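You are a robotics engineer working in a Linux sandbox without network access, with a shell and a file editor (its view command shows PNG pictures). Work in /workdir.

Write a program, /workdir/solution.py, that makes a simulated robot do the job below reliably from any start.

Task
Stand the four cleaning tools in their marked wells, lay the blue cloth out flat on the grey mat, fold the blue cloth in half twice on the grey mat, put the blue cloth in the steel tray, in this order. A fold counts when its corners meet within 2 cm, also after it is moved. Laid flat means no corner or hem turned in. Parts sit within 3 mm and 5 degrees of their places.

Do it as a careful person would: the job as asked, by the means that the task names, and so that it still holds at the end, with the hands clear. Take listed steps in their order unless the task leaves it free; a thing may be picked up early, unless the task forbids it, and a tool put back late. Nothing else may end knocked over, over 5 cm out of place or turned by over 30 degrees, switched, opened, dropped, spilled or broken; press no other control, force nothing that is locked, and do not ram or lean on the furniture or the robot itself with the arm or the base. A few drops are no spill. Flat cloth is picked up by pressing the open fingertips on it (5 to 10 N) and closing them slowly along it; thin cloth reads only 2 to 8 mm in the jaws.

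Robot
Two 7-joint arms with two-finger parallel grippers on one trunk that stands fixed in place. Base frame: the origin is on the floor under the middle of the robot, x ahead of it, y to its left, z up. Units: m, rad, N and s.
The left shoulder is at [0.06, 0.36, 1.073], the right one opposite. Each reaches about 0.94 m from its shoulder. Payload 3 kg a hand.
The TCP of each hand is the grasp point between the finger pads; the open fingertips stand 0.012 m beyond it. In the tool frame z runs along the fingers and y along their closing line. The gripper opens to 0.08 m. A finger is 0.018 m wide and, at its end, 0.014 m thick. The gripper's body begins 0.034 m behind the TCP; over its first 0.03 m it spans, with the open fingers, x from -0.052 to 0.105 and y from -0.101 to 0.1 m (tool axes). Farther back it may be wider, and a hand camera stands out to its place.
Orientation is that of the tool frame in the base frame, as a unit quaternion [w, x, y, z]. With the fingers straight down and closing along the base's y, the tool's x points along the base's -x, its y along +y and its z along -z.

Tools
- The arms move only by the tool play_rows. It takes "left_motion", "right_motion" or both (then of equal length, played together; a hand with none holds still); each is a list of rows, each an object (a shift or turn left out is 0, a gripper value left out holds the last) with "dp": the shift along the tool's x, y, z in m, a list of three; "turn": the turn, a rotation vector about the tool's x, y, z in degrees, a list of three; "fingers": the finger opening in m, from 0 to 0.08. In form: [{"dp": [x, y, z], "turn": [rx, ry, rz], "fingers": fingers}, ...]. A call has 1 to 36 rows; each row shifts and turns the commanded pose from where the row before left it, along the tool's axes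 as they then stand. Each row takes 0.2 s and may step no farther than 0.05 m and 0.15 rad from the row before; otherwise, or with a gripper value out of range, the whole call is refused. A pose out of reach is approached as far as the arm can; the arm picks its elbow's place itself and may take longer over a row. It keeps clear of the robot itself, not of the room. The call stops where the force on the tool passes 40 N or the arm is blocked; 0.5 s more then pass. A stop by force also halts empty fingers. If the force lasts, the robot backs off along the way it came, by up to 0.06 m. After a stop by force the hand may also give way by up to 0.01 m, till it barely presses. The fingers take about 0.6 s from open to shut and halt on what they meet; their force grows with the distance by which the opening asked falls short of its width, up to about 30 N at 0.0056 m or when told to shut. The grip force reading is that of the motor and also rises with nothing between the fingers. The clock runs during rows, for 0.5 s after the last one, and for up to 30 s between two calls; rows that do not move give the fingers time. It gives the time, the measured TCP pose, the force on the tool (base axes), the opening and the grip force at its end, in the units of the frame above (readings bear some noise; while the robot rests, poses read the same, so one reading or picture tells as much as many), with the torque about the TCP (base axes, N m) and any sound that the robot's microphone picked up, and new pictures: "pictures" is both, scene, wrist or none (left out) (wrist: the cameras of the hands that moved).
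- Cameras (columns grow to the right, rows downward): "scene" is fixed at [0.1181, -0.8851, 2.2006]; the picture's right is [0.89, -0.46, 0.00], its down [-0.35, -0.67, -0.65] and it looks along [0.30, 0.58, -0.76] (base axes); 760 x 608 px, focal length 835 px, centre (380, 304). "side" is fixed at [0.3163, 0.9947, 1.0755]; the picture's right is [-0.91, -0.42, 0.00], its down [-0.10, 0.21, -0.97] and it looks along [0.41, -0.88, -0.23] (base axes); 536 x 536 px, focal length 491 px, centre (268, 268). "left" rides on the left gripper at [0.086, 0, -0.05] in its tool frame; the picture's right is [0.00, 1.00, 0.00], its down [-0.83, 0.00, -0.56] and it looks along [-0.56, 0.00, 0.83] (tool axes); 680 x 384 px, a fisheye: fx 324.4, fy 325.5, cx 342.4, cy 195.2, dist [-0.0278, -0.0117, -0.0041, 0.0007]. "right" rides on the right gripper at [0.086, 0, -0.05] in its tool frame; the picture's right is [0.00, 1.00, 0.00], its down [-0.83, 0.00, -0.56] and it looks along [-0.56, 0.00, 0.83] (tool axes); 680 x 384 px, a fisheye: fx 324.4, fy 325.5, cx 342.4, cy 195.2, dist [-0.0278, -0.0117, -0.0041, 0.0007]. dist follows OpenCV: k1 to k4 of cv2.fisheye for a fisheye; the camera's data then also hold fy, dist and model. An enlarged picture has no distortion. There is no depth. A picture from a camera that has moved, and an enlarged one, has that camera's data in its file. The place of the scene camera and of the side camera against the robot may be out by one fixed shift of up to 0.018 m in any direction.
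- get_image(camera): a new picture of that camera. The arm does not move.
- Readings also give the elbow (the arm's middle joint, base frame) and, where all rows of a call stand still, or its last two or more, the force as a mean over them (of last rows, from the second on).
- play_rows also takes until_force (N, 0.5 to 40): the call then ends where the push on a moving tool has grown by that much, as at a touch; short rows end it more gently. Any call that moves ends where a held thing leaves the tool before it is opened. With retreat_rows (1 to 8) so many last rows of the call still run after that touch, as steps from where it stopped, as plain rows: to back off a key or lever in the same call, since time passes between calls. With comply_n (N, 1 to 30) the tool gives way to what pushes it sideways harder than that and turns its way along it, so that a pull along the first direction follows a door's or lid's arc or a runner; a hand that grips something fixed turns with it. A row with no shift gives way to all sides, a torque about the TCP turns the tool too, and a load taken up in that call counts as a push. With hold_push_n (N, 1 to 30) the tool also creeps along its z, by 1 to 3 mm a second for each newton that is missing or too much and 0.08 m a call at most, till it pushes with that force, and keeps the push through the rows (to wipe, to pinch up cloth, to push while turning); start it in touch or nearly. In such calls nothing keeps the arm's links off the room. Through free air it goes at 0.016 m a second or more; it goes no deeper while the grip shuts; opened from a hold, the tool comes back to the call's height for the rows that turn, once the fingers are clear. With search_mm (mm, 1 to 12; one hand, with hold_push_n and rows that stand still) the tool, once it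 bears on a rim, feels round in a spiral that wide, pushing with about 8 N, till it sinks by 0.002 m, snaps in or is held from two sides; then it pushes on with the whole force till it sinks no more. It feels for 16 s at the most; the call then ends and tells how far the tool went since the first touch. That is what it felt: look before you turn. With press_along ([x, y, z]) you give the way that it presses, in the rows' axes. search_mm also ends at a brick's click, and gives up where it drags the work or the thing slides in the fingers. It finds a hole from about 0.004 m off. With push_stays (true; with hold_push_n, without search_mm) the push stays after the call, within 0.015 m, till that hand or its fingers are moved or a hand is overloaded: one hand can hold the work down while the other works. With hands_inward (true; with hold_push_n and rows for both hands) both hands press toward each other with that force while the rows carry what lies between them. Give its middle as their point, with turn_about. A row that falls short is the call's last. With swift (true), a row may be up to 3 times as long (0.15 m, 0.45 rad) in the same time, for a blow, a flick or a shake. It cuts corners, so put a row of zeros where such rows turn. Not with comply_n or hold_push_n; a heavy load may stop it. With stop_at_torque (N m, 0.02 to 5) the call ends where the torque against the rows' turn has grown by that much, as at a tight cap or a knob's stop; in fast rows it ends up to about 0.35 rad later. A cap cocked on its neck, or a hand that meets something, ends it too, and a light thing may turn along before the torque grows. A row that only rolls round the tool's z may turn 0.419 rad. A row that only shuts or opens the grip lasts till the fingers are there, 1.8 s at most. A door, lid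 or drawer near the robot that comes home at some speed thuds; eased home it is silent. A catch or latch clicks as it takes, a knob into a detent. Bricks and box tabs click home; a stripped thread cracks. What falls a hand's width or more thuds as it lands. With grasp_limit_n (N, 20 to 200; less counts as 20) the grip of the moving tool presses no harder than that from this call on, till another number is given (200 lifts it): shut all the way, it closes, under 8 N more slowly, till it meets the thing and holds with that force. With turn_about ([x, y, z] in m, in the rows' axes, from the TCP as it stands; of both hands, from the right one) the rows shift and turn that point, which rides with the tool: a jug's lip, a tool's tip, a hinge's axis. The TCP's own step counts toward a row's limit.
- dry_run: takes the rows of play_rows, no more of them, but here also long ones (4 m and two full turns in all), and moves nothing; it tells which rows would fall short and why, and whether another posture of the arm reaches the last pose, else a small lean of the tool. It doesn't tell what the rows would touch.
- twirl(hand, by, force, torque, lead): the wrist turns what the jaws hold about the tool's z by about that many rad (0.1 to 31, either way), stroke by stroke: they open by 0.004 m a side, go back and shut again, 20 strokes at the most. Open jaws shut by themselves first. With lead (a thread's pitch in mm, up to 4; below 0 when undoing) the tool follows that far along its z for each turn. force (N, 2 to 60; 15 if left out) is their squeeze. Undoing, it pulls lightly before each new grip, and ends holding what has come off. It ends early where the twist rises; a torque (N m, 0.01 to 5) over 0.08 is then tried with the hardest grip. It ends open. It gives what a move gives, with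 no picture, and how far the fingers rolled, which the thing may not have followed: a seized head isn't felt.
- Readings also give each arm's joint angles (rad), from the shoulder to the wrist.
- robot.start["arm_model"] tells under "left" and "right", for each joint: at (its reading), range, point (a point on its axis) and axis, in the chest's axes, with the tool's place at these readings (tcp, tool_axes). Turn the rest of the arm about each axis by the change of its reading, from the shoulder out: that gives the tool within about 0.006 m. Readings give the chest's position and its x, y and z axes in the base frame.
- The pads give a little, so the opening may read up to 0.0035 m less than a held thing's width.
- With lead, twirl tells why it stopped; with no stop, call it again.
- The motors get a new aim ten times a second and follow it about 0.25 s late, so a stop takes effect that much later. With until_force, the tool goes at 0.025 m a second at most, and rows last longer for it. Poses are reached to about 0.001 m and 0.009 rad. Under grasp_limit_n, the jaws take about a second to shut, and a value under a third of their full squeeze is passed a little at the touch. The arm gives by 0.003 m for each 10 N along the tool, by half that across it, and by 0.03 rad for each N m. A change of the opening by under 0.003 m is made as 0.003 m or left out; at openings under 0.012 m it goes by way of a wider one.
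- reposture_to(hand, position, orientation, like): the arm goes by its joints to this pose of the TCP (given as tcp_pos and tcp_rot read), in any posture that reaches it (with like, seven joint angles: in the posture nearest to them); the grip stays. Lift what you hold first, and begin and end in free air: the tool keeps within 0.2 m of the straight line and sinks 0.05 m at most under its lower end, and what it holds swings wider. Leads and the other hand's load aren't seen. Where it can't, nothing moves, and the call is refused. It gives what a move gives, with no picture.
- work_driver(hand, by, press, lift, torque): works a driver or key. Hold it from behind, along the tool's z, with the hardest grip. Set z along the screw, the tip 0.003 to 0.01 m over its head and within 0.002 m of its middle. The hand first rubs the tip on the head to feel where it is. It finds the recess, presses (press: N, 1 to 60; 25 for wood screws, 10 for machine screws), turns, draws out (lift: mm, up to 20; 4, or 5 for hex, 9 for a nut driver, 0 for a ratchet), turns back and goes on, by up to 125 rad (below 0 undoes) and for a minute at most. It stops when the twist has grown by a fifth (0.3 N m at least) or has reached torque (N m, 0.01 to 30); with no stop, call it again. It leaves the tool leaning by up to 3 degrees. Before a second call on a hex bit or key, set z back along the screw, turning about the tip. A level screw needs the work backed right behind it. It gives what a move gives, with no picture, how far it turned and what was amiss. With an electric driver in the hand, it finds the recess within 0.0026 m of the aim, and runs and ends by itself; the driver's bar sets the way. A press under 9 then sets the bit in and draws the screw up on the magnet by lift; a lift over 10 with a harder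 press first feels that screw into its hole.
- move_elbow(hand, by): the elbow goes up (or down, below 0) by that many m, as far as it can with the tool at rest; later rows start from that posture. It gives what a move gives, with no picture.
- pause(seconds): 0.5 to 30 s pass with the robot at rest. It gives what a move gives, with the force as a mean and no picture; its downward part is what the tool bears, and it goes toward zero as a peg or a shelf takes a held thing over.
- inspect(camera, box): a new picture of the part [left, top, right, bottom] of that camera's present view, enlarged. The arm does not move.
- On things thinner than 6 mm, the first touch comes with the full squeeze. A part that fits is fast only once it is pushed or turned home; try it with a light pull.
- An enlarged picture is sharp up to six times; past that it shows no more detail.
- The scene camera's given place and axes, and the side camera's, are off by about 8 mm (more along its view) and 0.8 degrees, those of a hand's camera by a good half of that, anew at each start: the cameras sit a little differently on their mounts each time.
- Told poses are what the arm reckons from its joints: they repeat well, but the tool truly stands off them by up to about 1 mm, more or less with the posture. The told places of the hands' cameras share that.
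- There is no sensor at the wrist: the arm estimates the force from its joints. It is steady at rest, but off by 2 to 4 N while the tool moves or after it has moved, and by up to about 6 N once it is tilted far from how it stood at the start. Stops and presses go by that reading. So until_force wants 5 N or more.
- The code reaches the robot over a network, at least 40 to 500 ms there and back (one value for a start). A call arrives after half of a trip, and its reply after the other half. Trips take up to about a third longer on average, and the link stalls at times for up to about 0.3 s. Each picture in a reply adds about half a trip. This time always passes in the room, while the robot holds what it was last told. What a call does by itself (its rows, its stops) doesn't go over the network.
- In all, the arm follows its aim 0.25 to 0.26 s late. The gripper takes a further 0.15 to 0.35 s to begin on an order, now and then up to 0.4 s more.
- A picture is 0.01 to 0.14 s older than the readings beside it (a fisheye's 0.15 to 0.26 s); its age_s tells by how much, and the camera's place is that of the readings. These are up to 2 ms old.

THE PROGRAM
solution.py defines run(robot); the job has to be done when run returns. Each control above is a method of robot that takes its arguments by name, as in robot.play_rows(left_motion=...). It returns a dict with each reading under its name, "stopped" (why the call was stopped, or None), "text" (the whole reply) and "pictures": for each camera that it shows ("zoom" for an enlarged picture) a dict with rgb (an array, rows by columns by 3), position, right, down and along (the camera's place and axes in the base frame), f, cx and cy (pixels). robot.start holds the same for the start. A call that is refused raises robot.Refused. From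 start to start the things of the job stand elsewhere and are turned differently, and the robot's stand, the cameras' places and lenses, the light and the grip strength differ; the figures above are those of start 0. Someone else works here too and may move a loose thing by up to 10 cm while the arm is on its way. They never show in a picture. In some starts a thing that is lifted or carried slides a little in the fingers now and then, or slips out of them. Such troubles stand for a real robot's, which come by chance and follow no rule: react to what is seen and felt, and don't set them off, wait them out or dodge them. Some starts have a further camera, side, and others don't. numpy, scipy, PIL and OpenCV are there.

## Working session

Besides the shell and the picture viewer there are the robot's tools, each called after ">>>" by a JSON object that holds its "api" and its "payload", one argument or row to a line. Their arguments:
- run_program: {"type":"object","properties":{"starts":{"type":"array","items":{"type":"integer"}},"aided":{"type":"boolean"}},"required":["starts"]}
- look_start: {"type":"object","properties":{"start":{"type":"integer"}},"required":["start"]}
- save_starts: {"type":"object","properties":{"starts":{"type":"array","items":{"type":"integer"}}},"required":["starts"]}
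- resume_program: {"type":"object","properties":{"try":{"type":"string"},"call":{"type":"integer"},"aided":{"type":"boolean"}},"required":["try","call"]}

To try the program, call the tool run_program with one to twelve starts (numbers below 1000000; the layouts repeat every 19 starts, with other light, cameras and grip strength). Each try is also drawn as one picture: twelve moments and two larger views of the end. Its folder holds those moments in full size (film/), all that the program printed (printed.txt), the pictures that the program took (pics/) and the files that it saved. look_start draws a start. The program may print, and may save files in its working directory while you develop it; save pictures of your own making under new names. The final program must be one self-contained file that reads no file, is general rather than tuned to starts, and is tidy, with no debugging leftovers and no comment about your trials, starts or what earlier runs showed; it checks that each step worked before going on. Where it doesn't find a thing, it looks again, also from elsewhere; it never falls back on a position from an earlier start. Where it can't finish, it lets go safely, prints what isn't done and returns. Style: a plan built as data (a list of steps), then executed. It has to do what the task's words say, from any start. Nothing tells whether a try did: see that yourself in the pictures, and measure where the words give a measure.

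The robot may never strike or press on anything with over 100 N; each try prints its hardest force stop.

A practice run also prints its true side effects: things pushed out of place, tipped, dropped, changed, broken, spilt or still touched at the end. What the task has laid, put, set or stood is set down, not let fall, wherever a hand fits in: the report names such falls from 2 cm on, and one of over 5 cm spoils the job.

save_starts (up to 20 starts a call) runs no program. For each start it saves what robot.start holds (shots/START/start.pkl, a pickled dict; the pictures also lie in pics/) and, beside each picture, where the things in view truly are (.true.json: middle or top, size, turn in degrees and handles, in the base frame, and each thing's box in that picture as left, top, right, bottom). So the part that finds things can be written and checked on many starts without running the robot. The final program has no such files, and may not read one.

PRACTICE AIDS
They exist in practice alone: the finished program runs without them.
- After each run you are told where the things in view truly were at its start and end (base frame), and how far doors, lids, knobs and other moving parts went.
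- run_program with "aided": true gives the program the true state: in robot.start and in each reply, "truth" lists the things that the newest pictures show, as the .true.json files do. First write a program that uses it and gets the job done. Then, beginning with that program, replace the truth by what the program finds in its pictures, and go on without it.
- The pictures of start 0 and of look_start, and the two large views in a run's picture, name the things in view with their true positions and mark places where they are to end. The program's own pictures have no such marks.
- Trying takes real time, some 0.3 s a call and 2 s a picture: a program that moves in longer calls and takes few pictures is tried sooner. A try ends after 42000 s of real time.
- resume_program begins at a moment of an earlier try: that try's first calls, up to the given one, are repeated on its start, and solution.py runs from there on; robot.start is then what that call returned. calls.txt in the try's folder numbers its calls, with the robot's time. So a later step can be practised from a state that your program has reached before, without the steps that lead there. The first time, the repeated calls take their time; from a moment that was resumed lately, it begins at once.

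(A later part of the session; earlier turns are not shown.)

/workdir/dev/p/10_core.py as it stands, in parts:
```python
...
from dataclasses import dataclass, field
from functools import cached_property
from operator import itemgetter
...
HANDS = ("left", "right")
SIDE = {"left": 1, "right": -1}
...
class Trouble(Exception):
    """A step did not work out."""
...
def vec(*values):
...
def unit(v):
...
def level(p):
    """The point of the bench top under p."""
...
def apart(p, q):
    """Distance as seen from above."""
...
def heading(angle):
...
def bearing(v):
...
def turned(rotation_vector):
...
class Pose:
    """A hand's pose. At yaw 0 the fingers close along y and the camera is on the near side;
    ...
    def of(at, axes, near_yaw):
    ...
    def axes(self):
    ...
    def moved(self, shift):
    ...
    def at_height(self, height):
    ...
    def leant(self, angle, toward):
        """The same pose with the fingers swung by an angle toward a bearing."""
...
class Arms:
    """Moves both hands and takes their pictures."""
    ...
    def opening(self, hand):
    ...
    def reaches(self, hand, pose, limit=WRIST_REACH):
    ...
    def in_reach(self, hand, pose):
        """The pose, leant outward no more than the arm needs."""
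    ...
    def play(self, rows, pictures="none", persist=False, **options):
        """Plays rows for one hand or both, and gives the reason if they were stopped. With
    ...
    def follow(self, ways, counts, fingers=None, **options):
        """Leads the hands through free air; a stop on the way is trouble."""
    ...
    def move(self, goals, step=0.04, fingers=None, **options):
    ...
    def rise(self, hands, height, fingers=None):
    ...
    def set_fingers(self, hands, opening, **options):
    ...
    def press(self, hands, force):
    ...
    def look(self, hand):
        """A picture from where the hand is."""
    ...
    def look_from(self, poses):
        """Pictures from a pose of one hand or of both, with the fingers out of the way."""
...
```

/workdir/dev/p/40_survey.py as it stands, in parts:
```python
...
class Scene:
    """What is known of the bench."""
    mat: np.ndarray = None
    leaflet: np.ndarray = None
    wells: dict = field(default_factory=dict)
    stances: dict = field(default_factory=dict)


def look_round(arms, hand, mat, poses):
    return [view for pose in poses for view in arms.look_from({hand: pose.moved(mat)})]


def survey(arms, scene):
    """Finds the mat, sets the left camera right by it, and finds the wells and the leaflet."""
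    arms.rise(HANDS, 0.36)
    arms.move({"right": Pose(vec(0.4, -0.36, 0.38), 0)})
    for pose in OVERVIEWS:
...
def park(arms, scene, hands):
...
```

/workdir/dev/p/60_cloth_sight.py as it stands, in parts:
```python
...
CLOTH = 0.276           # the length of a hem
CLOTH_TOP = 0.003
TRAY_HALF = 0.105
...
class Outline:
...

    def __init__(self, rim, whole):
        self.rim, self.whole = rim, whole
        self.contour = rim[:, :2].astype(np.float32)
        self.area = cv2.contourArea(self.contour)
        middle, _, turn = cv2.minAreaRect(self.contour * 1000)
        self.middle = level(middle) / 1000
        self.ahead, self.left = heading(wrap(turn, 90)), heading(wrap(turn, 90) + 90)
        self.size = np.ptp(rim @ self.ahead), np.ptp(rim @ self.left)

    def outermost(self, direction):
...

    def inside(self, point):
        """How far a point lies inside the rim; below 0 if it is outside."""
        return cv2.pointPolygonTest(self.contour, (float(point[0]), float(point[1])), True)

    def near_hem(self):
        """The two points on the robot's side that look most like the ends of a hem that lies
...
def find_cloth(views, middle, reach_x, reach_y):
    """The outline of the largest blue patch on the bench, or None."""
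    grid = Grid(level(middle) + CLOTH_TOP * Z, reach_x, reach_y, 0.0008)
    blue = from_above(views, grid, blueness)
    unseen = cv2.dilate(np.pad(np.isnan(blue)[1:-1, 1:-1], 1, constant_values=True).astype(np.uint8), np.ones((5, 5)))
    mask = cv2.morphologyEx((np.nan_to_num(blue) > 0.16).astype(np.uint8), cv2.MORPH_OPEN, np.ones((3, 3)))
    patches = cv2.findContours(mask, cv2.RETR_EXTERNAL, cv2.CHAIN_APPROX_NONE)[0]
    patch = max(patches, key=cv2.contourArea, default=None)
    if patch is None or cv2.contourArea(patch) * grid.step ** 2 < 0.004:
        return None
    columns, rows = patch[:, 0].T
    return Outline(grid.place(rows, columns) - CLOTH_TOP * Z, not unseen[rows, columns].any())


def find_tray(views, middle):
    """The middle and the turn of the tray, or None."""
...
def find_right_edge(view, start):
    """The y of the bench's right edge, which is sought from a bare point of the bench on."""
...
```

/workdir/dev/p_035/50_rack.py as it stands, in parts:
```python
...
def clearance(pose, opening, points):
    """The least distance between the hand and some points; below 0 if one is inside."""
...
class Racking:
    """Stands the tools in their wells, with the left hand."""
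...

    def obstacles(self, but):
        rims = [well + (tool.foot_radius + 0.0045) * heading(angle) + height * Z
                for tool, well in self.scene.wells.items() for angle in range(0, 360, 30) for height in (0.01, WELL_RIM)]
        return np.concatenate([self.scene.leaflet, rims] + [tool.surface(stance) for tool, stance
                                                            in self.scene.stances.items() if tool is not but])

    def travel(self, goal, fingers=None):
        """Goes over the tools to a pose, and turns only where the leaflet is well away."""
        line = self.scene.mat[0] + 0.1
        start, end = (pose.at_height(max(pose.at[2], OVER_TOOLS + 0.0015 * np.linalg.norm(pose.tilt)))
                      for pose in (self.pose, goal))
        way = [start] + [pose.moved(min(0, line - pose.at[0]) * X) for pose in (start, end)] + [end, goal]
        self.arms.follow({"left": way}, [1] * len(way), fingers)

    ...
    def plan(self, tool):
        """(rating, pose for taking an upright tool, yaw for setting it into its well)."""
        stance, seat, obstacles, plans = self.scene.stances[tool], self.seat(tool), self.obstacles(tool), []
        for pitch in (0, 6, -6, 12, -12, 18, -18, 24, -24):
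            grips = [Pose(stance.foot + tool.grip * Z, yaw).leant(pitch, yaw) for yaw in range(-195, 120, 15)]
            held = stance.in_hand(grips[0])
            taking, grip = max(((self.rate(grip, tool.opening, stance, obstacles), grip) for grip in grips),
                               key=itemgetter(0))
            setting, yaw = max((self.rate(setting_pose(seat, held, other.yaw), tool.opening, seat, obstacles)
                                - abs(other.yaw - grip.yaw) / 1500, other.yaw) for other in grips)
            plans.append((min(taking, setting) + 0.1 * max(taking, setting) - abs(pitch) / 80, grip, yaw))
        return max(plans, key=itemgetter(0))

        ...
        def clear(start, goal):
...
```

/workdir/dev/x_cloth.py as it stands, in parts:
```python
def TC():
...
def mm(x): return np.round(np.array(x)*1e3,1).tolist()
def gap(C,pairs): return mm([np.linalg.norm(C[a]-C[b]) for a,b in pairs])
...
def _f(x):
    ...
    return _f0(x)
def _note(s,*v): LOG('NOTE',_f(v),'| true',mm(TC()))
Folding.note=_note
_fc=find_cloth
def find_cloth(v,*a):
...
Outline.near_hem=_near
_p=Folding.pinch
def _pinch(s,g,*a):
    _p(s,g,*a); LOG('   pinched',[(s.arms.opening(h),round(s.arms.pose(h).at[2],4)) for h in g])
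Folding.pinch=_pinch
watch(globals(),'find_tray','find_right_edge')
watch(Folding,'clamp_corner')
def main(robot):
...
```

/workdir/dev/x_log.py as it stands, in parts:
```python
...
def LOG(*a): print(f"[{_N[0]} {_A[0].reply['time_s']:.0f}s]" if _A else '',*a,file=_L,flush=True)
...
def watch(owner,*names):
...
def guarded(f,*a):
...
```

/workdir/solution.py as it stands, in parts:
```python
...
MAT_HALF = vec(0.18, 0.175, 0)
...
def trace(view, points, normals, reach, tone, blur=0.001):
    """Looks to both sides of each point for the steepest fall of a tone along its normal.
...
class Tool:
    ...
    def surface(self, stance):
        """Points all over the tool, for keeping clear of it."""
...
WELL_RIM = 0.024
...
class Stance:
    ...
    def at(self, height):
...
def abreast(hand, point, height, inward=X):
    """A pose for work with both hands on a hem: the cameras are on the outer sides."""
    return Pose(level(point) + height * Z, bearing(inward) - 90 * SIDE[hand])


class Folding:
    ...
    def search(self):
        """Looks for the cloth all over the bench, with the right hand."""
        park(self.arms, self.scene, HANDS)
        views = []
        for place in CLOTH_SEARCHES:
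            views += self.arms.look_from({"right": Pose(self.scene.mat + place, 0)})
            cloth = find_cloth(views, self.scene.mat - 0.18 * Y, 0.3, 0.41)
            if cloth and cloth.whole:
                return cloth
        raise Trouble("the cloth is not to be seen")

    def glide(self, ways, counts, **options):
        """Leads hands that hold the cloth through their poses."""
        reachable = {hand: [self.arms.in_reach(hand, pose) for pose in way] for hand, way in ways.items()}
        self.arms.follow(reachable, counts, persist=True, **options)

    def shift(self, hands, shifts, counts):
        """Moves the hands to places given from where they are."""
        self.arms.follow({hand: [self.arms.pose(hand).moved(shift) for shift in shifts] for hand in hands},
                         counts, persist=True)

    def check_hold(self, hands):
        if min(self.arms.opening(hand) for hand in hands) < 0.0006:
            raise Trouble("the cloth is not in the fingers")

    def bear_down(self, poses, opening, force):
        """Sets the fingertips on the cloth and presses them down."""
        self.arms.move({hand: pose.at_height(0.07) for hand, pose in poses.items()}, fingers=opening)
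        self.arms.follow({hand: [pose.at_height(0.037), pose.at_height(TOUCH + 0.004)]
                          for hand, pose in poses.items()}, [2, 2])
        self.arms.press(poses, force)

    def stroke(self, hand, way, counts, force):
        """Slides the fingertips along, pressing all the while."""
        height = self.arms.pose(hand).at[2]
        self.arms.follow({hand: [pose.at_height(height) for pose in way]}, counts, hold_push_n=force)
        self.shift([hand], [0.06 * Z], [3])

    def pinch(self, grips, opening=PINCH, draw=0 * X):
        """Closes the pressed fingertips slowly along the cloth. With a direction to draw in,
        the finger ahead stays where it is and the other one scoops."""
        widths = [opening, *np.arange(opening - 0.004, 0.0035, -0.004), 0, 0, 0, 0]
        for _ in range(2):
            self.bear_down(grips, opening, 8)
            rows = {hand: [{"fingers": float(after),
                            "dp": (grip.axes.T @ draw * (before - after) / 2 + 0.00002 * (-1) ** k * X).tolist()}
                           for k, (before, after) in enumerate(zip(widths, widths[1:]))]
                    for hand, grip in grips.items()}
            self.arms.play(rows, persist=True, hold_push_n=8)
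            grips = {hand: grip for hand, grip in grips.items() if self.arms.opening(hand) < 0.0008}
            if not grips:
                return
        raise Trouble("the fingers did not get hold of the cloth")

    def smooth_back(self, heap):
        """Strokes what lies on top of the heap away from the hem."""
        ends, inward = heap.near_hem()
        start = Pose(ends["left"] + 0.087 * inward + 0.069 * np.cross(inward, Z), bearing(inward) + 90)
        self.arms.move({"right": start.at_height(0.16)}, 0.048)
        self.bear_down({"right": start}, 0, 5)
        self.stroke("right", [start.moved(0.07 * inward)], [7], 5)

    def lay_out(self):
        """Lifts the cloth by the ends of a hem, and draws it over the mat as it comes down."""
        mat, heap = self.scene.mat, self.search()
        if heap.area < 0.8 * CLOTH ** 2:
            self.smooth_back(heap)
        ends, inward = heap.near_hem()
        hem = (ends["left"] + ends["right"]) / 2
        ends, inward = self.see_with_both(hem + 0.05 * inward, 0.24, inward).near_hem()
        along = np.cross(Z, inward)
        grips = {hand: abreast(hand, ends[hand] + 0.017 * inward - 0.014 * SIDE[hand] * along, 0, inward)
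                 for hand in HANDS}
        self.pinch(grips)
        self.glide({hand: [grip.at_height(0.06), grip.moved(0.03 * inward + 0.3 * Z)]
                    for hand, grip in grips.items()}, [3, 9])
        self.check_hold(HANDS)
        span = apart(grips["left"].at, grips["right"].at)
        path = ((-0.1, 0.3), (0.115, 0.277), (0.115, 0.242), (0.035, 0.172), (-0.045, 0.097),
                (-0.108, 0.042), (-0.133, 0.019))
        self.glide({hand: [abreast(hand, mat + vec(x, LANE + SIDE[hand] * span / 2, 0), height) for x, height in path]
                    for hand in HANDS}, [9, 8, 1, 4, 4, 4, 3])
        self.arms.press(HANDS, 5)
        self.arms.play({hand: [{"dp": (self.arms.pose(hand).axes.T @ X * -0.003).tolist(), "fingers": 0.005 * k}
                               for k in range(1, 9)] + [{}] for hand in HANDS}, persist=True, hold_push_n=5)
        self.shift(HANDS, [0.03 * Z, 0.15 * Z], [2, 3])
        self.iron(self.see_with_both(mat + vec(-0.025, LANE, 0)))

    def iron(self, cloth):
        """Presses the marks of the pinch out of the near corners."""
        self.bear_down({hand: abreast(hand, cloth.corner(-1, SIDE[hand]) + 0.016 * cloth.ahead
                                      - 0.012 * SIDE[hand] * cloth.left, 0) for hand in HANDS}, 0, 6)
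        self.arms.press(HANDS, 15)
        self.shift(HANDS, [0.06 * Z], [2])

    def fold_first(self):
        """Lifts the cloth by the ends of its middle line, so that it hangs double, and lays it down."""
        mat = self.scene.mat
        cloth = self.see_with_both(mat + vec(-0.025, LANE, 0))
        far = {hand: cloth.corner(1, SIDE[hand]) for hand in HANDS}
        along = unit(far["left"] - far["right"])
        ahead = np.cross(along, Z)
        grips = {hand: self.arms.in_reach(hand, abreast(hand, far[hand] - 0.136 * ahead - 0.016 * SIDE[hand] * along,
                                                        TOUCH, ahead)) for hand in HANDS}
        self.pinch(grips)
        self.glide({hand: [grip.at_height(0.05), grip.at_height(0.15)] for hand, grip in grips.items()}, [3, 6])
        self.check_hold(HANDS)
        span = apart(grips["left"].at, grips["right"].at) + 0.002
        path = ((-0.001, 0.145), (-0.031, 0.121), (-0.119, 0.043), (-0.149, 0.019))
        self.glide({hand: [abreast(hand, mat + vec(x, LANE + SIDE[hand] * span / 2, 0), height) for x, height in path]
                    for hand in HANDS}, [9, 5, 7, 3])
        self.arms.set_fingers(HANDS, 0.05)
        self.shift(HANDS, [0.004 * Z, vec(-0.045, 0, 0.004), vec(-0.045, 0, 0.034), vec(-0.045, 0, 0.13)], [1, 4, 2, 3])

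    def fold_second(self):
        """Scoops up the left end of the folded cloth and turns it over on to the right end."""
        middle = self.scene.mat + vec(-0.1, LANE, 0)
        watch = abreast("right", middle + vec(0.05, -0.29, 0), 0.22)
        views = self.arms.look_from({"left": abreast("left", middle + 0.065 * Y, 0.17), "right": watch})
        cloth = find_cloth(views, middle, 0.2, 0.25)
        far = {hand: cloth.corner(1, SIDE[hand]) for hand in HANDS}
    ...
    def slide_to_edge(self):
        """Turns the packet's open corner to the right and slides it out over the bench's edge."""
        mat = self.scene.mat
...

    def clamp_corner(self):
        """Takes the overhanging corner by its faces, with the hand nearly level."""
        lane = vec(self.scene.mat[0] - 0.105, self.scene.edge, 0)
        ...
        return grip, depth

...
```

```bash
cd /workdir; python3 - <<'E'
p='dev/p/60_cloth_sight.py'; s=open(p).read()
s=s.replace('''    def __init__(self, rim, whole):
        self.rim, self.whole = rim, whole
''','''    def __init__(self, rim, whole, views):
        self.rim, self.whole, self.views = rim, whole, views
''')
s=s.replace("not unseen[rows, columns].any())","not unseen[rows, columns].any(), views)")
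s=s.replace('''    def inside(self, point):''','''    def angle_at(self, point, radius=0.025):
        """The angle that the cloth fills round a point of its rim."""
        return 2 * sum(self.inside(point + radius * heading(angle)) > 0 for angle in range(0, 360, 2))

    def within(self, middle, half, turn=0):
        """Whether the cloth lies inside a rectangle."""
        return (abs((self.rim - middle) @ turned(turn * Z)) <= half).all()

    def inside(self, point):''')
open(p,'w').write(s)

p='dev/p/40_survey.py'; s=open(p).read()
s=s.replace('''    stances: dict = field(default_factory=dict)
''','''    stances: dict = field(default_factory=dict)
    cloth: "Outline" = None
    tray: tuple = None          # its middle and its turn
    edge: float = None          # the y of the bench's right edge

    def obstacles(self, but=None):
        rims = [well + (tool.foot_radius + 0.0045) * heading(angle) + height * Z
                for tool, well in self.wells.items() for angle in range(0, 360, 30) for height in (0.01, WELL_RIM)]
        tools = [tool.surface(stance) for tool, stance in self.stances.items() if tool is not but]
        return np.concatenate([self.leaflet, rims, *tools])
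''')
open(p,'w').write(s)
p='dev/p/50_rack.py'; s=open(p).read()
a=s.index('    def obstacles(self, but):'); b=s.index('    def travel(')
s=s[:a]+s[b:]; s=s.replace('self.obstacles(','self.scene.obstacles(')
open(p,'w').write(s)
E
cat > dev/p/70_cloth.py <<'E'
# ---------------------------------------------------------------------------- handling the cloth

PINCH = 0.04            # how far the fingers are open before they pinch
TOUCH = 0.015           # the height of the TCP when the fingertips rest on the cloth
LANE = -0.026           # the cloth lies this far to the left of the mat's middle, clear of the tools
FLAT_PLACE, HALF_PLACE, PACKET_PLACE = vec(-0.025, LANE, 0), vec(-0.1, LANE, 0), vec(-0.1, LANE - 0.069, 0)
CLOTH_SEARCHES = (vec(-0.2, -0.33, 0.33), vec(-0.24, -0.05, 0.36), vec(-0.05, -0.3, 0.36), vec(-0.3, -0.42, 0.36))
PACKET_DIAGONAL = 0.193
OVERHANG = 0.036        # so far the packet's corner can stand out over the bench without drooping
CLAMP_BEARING = 78      # the way the fingers point when they take that corner


def abreast(hand, point, height, inward=X):
    """A pose for work with both hands on a hem: the cameras are on the outer sides."""
    return Pose(level(point) + height * Z, bearing(inward) - 90 * SIDE[hand])


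class ClothHands:
    """The looks and moves that all work on the cloth is made of."""

    def __init__(self, arms, scene):
        self.arms, self.scene = arms, scene

    def see(self, poses, middle, reach=0.26):
        self.arms.rise(HANDS, 0.13)
        self.scene.cloth = find_cloth(self.arms.look_from(poses), middle, reach, reach)
        if not (self.scene.cloth and self.scene.cloth.whole):
            raise Trouble("the cloth is not where it should be")
        return self.scene.cloth

    def see_with_both(self, middle, inward=X):
        along = np.cross(Z, inward)
        return self.see({hand: abreast(hand, middle + 0.11 * SIDE[hand] * along, 0.23, inward) for hand in HANDS}, middle)

    def search(self):
        """Looks for the cloth all over the bench, with the right hand."""
        park(self.arms, self.scene, HANDS)
        views = []
        for place in CLOTH_SEARCHES:
            views += self.arms.look_from({"right": Pose(self.scene.mat + place, 0)})
            cloth = find_cloth(views, self.scene.mat - 0.18 * Y, 0.3, 0.41)
            if cloth and cloth.whole:
                return cloth
        raise Trouble("the cloth is not to be seen")

    def glide(self, ways, counts):
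        """Leads hands that hold the cloth through their poses."""
        reachable = {hand: [self.arms.in_reach(hand, pose) for pose in way] for hand, way in ways.items()}
        self.arms.follow(reachable, counts, persist=True)

    def shift(self, hands, shifts, counts):
        """Moves the hands to places given from where they are."""
        self.glide({hand: [self.arms.pose(hand).moved(shift) for shift in shifts] for hand in hands}, counts)

    def holds(self, hand):
        return 0.0006 < self.arms.opening(hand) < 0.018

    def check_hold(self, hands):
        if not all(map(self.holds, hands)):
            raise Trouble("the cloth is not in the fingers")

    def bear_down(self, poses, opening, force):
        """Sets the fingertips on the cloth and presses them down."""
        if min(clearance(pose.at_height(TOUCH), opening, self.scene.obstacles()) for pose in poses.values()) < 0:
            raise Trouble("there is no room for the hands on the cloth")
        self.arms.move({hand: pose.at_height(0.13) for hand, pose in poses.items()}, fingers=opening)
        self.arms.follow({hand: [pose.at_height(0.037), pose.at_height(TOUCH + 0.004)]
                          for hand, pose in poses.items()}, [3, 2])
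        self.arms.press(poses, force)

    def stroke(self, hand, way, counts, force):
        """Slides the fingertips along, pressing all the while."""
        height = self.arms.pose(hand).at[2]
        self.arms.follow({hand: [pose.at_height(height) for pose in way]}, counts, hold_push_n=force)
        self.shift([hand], [0.06 * Z], [3])

    def pinch(self, grips, opening=PINCH, draw=0 * X):
        """Closes the pressed fingertips slowly along the cloth. With a direction to draw in,
        the finger ahead stays where it is and the other one scoops."""
        widths = [opening, *np.arange(opening - 0.004, 0.0035, -0.004), 0, 0, 0, 0]
        for _ in range(2):
            self.bear_down(grips, opening, 8)
            rows = {hand: [{"fingers": float(after),
                            "dp": (grip.axes.T @ draw * (before - after) / 2 + 0.00002 * (-1) ** k * X).tolist()}
                           for k, (before, after) in enumerate(zip(widths, widths[1:]))]
                    for hand, grip in grips.items()}
            self.arms.play(rows, persist=True, hold_push_n=8)
            grips = {hand: grip for hand, grip in grips.items() if not self.holds(hand)}
            if not grips:
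                return
        raise Trouble("the fingers did not get hold of the cloth")

    def recover(self):
        """Lays down what the hands hold, and lifts them clear."""
        holding, mat = list(filter(self.holds, HANDS)), self.scene.mat
        if holding:
            poses = {hand: self.arms.pose(hand) for hand in holding}
            low, high = mat + vec(-0.17, -0.42, 0.02), mat + vec(-0.05, 0.1, 0.02)
            ends = {hand: [Pose(np.clip(pose.at - pose.at[2] * X, low, high), pose.yaw)] for hand, pose in poses.items()}
            self.arms.play(self.arms.rows(ends, [20]), persist=True, until_force=10)
            self.arms.set_fingers(holding, PINCH)
        self.arms.rise(HANDS, 0.16)


class Folding(ClothHands):
    """Lays the cloth out on the mat and folds it."""

    def smooth_back(self, ends, inward):
        """Strokes what lies on top of the heap away from the hem."""
        start = Pose(ends["left"] + 0.087 * inward + 0.069 * np.cross(inward, Z), bearing(inward) + 90)
        self.bear_down({"right": start}, 0, 5)
        self.stroke("right", [start.moved(0.07 * inward)], [7], 5)

    def draw_over_mat(self, grips, path, counts):
        """Leads both hands along the mat, by (x from its middle, height), as far apart as they gripped."""
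        span = apart(grips["left"].at, grips["right"].at) + 0.001
        self.glide({hand: [abreast(hand, self.scene.mat + vec(x, LANE + SIDE[hand] * span / 2, 0), height)
                           for x, height in path] for hand in HANDS}, counts)

    def lay_out(self):
        """Lifts the cloth by the ends of a hem, and draws it over the mat as it comes down."""
        heap = self.search()
        ends, inward = heap.near_hem()
        if heap.area < 0.8 * CLOTH ** 2:
            self.smooth_back(ends, inward)
        ends, inward = self.see_with_both((ends["left"] + ends["right"]) / 2 + 0.06 * inward, inward).near_hem()
        along = np.cross(Z, inward)
        grips = {hand: abreast(hand, ends[hand] + 0.017 * inward - 0.014 * SIDE[hand] * along, 0, inward)
                 for hand in HANDS}
        self.pinch(grips)
        self.glide({hand: [grip.at_height(0.06), grip.moved(0.03 * inward + 0.3 * Z)]
                    for hand, grip in grips.items()}, [3, 9])
        self.check_hold(HANDS)
        self.draw_over_mat(grips, ((-0.1, 0.3), (0.115, 0.277), (0.115, 0.242), (0.035, 0.172), (-0.045, 0.097),
                                   (-0.108, 0.042), (-0.133, 0.019)), [9, 8, 1, 4, 4, 4, 3])
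        self.arms.press(HANDS, 5)
        self.arms.play({hand: [{"dp": (self.arms.pose(hand).axes.T @ X * -0.003).tolist(), "fingers": 0.005 * k}
                               for k in range(1, 9)] + [{}] for hand in HANDS}, persist=True, hold_push_n=5)
        self.shift(HANDS, [0.03 * Z, 0.15 * Z], [2, 3])
        self.iron(self.see_with_both(self.scene.mat + FLAT_PLACE))

    def iron(self, cloth):
        """Presses the marks of the pinch out of the near corners."""
        spots = {hand: cloth.corner(-1, SIDE[hand]) + 0.016 * cloth.ahead - 0.012 * SIDE[hand] * cloth.left
                 for hand in HANDS}
        self.bear_down({hand: abreast(hand, spot, 0) for hand, spot in spots.items()}, 0, 6)
        self.arms.press(HANDS, 15)
        self.shift(HANDS, [0.06 * Z], [2])

    def check_flat(self):
        cloth = self.see_with_both(self.scene.mat + FLAT_PLACE)
        if not cloth.within(self.scene.mat, MAT_HALF):
            raise Trouble("the cloth is not all on the mat")
        corners = [cloth.corner(ahead, left) for ahead in (-1, 1) for left in (-1, 1)]
        self.note("flat", [cloth.angle_at(corner) for corner in corners])
        if cloth.area < 0.93 * CLOTH ** 2 or max(map(cloth.angle_at, corners)) > 112:
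            raise Trouble("a corner or hem of the cloth is turned in")

    def far_hem(self):
        """The far corners by hand, and the directions ahead and to the left that they give."""
        far = {hand: self.scene.cloth.corner(1, SIDE[hand]) for hand in HANDS}
        left = unit(far["left"] - far["right"])
        return far, np.cross(left, Z), left

    def fold_first(self):
        """Lifts the cloth by the ends of its middle line, so that it hangs double, and lays it down."""
        far, ahead, left = self.far_hem()
        spots = {hand: far[hand] - 0.136 * ahead - 0.016 * SIDE[hand] * left for hand in HANDS}
        grips = {hand: self.arms.in_reach(hand, abreast(hand, spot, TOUCH, ahead)) for hand, spot in spots.items()}
        self.pinch(grips)
        self.glide({hand: [grip.at_height(0.05), grip.at_height(0.15)] for hand, grip in grips.items()}, [3, 6])
        self.check_hold(HANDS)
        self.draw_over_mat(grips, ((-0.001, 0.145), (-0.031, 0.121), (-0.119, 0.043), (-0.149, 0.019)), [9, 5, 7, 3])
        self.arms.set_fingers(HANDS, 0.05)
        self.shift(HANDS, [0.004 * Z] + [vec(-0.045, 0, height) for height in (0.004, 0.034, 0.13)], [1, 4, 2, 3])

    def check_half(self):
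        middle = self.scene.mat + HALF_PLACE
        cloth = self.see({"left": abreast("left", middle + 0.065 * Y, 0.17),
                          "right": abreast("right", middle + vec(0.05, -0.29, 0), 0.22)}, middle)
        self.note("half", [cloth.angle_at(cloth.corner(1, left)) for left in (-1, 1)])
        if not (0.125 < cloth.size[0] < 0.158 and 0.26 < cloth.size[1] < 0.292):
            raise Trouble("the corners of the first fold do not meet")

    def fold_second(self):
        """Scoops up the left end of the folded cloth and turns it over on to the right end."""
        far, ahead, left = self.far_hem()
        sites = far["left"] - np.outer(np.linspace(0.059, 0.079, 7), ahead) + CLOTH_TOP * Z
        edge = level(np.median(trace(self.scene.cloth.views[0], sites, np.tile(left, (7, 1)), 0.012, blueness)[0], 0))
        self.note("edge", edge, far)
        yaw, taken = bearing(ahead), 0.036
        radius = CLOTH / 2 - taken

        def arc(foot, angles):
            return [Pose(foot + radius * np.cos(np.radians(angle)) * left
                         + (0.022 + 0.85 * radius * np.sin(np.radians(angle))) * Z, yaw) for angle in angles]

        self.pinch({"left": Pose(edge - 0.0155 * left, yaw).leant(1.6, bearing(-left))}, 0.041, -left)
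        self.glide({"left": arc(level(self.arms.pose("left").at) - radius * left, (15, 30, 50, 70, 90))}, [2] * 5)
        self.check_hold(["left"])
        right_end = find_cloth([self.arms.look("right")], far["right"] - 0.05 * ahead, 0.12, 0.06)
        corner = right_end.outermost(ahead - left) if right_end else far["right"]
        self.note("corner", corner)
        end = Pose(corner - 0.062 * ahead + taken * left + 0.032 * Z, yaw)
        self.glide({"left": arc(level(end.at) + radius * left, (110, 130, 150)) + [end]}, [2, 1, 1, 4])
        self.arms.set_fingers(["left"], 0.04)
        self.shift(["left"], [0.004 * Z, 0.002 * Z - 0.051 * left, 0.058 * Z - 0.051 * left], [1, 6, 3])

    def note(self, *values):
        pass


class Stowing(ClothHands):
    """Takes the folded cloth, here called the packet, to the tray. A pinch from above would
    spread its layers, so its open corner is slid over the bench's edge and clamped there."""

    def see_packet(self, pose, middle):
        packet = self.see({"right": pose}, middle, 0.2)
        self.note("packet", packet)
        if not 0.12 < min(packet.size) <= max(packet.size) < 0.168:
            raise Trouble("the corners of the second fold do not meet")
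        return packet

    def check_packet(self):
        park(self.arms, self.scene, ["left"])
        middle = self.scene.mat + PACKET_PLACE
        self.see_packet(Pose(middle + 0.2 * Z, 0).leant(20, 180), middle)

    def locate_tray(self):
        views, usual = [], self.scene.mat + vec(0.145, -0.325, 0)
        for place in (vec(-0.085, 0, 0.3), vec(-0.16, 0.08, 0.34), vec(-0.16, -0.1, 0.34)):
            views += self.arms.look_from({"right": Pose(usual + place, 0).leant(15, 0)})
            self.scene.tray = find_tray(views, usual)
            if self.scene.tray:
                return
        raise Trouble("the tray is not to be seen")

    def over_edge(self, y):
        """The pose from which the right camera looks straight down at the bench's edge."""
        return Pose(vec(self.scene.mat[0] - 0.105, y + 0.06, 0.17), 90).leant(12, -90)

    def slide_to_edge(self):
        """Turns the packet's open corner to the right and slides it out over the bench's edge."""
        packet, mat = self.scene.cloth, self.scene.mat
        view, = self.arms.look_from({"right": self.over_edge(mat[1] - 0.52)})
        self.scene.edge = find_right_edge(view, mat + vec(-0.105, -0.38, 0))
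        outward = unit(packet.ahead - packet.left)
        start = Pose(packet.corner(1, -1) - PACKET_DIAGONAL / 2 * outward, bearing(-outward))
        end = vec(mat[0] - 0.105, self.scene.edge - OVERHANG, 0) + PACKET_DIAGONAL / 2 * heading(CLAMP_BEARING)
        self.bear_down({"right": start}, 0.07, 5)
        way = [Pose(vec(end[0], start.at[1] - 0.12, 0), CLAMP_BEARING), Pose(end, CLAMP_BEARING)]
        self.stroke("right", way, [12, 20], 5)

    def overhang(self):
        """Looks at the packet; gives its open corner and how far that stands out."""
        middle = vec(self.scene.mat[0] - 0.1, self.scene.edge + 0.06, 0)
        corner = self.see_packet(self.over_edge(self.scene.edge - OVERHANG), middle).outermost(-heading(CLAMP_BEARING))
        self.note("overhang", corner, self.scene.edge - corner[1])
        return corner, self.scene.edge - corner[1]

    def check_at_edge(self):
        if not 0.027 < self.overhang()[1] < 0.05:
            raise Trouble("the cloth's corner does not stand out over the bench as it should")

    def clamp_corner(self):
        """Takes the open corner by its faces, with the hand nearly level, and lifts the packet.
        Gives the length that hangs down."""
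        corner, overhang = self.overhang()
        inward, depth = heading(CLAMP_BEARING), min(0.022, overhang - 0.015)
        hanging = PACKET_DIAGONAL - depth

        def pose(along, height, tilt):
            return Pose(corner + (depth + along) * inward + height * Z, CLAMP_BEARING + 90).leant(tilt, CLAMP_BEARING)

        self.arms.follow({"right": [pose(-0.09, 0.13, 70), pose(-0.066, 0.026, 70), pose(0, 0.002, 70)]}, [4, 4, 5], 0.06)
        self.arms.set_fingers(["right"], 0)
        self.check_hold(["right"])
        self.arms.follow({"right": [pose(0.003, 0.032, 70), pose(0.045, 0.11, 62), pose(hanging - 0.05, hanging + 0.05, 60)]},
                         [3, 6, 8], persist=True)
        self.check_hold(["right"])
        return hanging

    def put_in_tray(self):
        """Lowers the packet's tip into the far right corner, and lays it toward the near left one."""
        self.locate_tray()
        hanging = self.clamp_corner()
        tray, turn = self.scene.tray
        back = heading(turn - 45)
        end = tray + (0.117 - hanging) * back
        path = ((hanging - 0.035, hanging + 0.045, 65, 22), (hanging - 0.004, hanging + 0.004, 65, 22),
                (hanging - 0.03, hanging - 0.024, 55, 15), (0.06, 0.072, 33, 5), (0.025, 0.042, 22, 0), (0, 0.028, 14, 0))
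        way = [Pose(end + along * back + height * Z, turn + 45 + veer).leant(tilt, turn - 45 + veer)
               for along, height, tilt, veer in path]
        nearer = next((shift for shift in np.arange(0, 0.022, 0.002)
                       if self.arms.reaches("right", way[1].moved(-shift * X))), 0.022) * X
        way = [pose.moved(-nearer) for pose in way]
        self.arms.follow({"right": way[:2] + [self.arms.in_reach("right", pose) for pose in way[2:]]},
                         [10, 4, 2, 6, 3, 3], persist=True)
        self.arms.set_fingers(["right"], 0.03)
        sweep = 0.5 * nearer - 0.025 * back
        self.shift(["right"], [0.006 * Z, 0.008 * Z + sweep, 0.03 * Z + 1.3 * sweep, 0.06 * Z + 1.3 * sweep], [1, 4, 2, 1])

    def check_in_tray(self):
        tray, turn = self.scene.tray
        packet = self.see_packet(Pose(tray + vec(-0.05, 0, 0.25), 0), tray)
        if not packet.within(tray, vec(TRAY_HALF, TRAY_HALF, 0), turn):
            raise Trouble("the cloth is not all in the tray")

    def note(self, *values):
        pass
E
cat > dev/p/90_plan.py <<'E'
# ---------------------------------------------------------------------------- the plan

@dataclass
class Step:
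    """An action with its check, and the way to free the hands after trouble. A step that
    builds on the one before it goes back to that one if its result does not hold any more."""
    goal: str
    action: callable
    recover: callable
    check: callable = lambda: None
    tries: int = 3
    builds_on: bool = False


def make_plan(robot):
    arms, scene = Arms(robot), Scene()
    racking, folding, stowing = Racking(arms, scene), Folding(arms, scene), Stowing(arms, scene)
    lift_hands = partial(arms.rise, HANDS, 0.2)
    return [
        Step("find the mat and the wells", partial(survey, arms, scene), lift_hands),
        Step("stand the four tools in their wells", racking.stand_all, racking.recover, tries=10),
        Step("set the right camera by the mat", partial(set_right_camera, arms, scene), lift_hands),
        Step("lay the cloth out flat on the mat", folding.lay_out, folding.recover, folding.check_flat, tries=4),
        Step("fold the cloth in half", folding.fold_first, folding.recover, folding.check_half, builds_on=True),
        Step("fold the cloth in half again", folding.fold_second, folding.recover, stowing.check_packet, builds_on=True),
        Step("slide the cloth to the bench's edge", stowing.slide_to_edge, stowing.recover, stowing.check_at_edge,
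             builds_on=True),
        Step("put the cloth in the tray", stowing.put_in_tray, stowing.recover, stowing.check_in_tray, builds_on=True),
        Step("take the hands away", partial(park, arms, scene, HANDS), lift_hands),
    ]


def works(robot, *actions):
    """Runs some actions; tells whether they all went without trouble."""
    try:
        for action in actions:
            action()
    except (Trouble, robot.Refused) as trouble:
        print("Trouble:", trouble)
        return False
    return True


def run(robot):
    plan, index = make_plan(robot), 0
    while index < len(plan) and plan[index].tries > 0:
        step = plan[index]
        step.tries -= 1
        if works(robot, step.action, step.check):
            index += 1
            continue
        works(robot, step.recover)
        while plan[index].builds_on and not works(robot, plan[index - 1].check):
            index -= 1
    for step in plan[index:]:
        print("Not done:", step.goal)
    if index == len(plan):
        print("The job is done.")
E
sed -i 's/^from functools import cached_property$/from functools import cached_property, partial/' dev/p/10_core.py
python3 - <<'E'
p='/workdir/dev/x_cloth.py'; s=open(p).read()
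s=s[:s.index('watch(Folding')]
s=s.replace("Folding.note=_note","Folding.note=Stowing.note=_note").replace("_p=Folding.pinch","_p=ClothHands.pinch").replace("Folding.pinch=_pinch","ClothHands.pinch=_pinch")
s=s.replace("def _note(s,*v): LOG('NOTE',_f(v),'| true',mm(TC()))","def _note(s,*v):\n    C=TC(); LOG('NOTE',_f(v),'| true',mm(C)); _S.append((v[0],_N[0],C,s.scene.cloth.rim.astype('f4'),s.scene.mat,[x for x in v[1:] if not isinstance(x,Outline)])); pickle.dump(_S,open('notes.pkl','wb'))\n_S=[]")
s+='''watch(Stowing,'clamp_corner')
_mp=make_plan
def make_plan(robot):
    P=_mp(robot)
    for st in P:
        def mk(st,f):
            def g(): LOG('=====',st.goal); return f()
            return g
        st.action=mk(st,st.action)
    return [st for st in P if not any(k in st.goal for k in SKIP)]
SKIP=[]
_print=print
def print(*a): _print(*a); LOG('PRINT',*a)
_run=run
def run(robot):
    guarded(_run,robot); C=TC()
    if C.any(): print('END gap',max(gap(C,itertools.combinations(range(4),2))))
'''
open(p,'w').write(s)
E
dev/build.sh dev/x_log.py dev/x_cloth.py; python3 -c "exec(open('/workdir/solution.py').read().split('import pickle')[0])"
```

```text
1670 lines
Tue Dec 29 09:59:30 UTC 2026
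```

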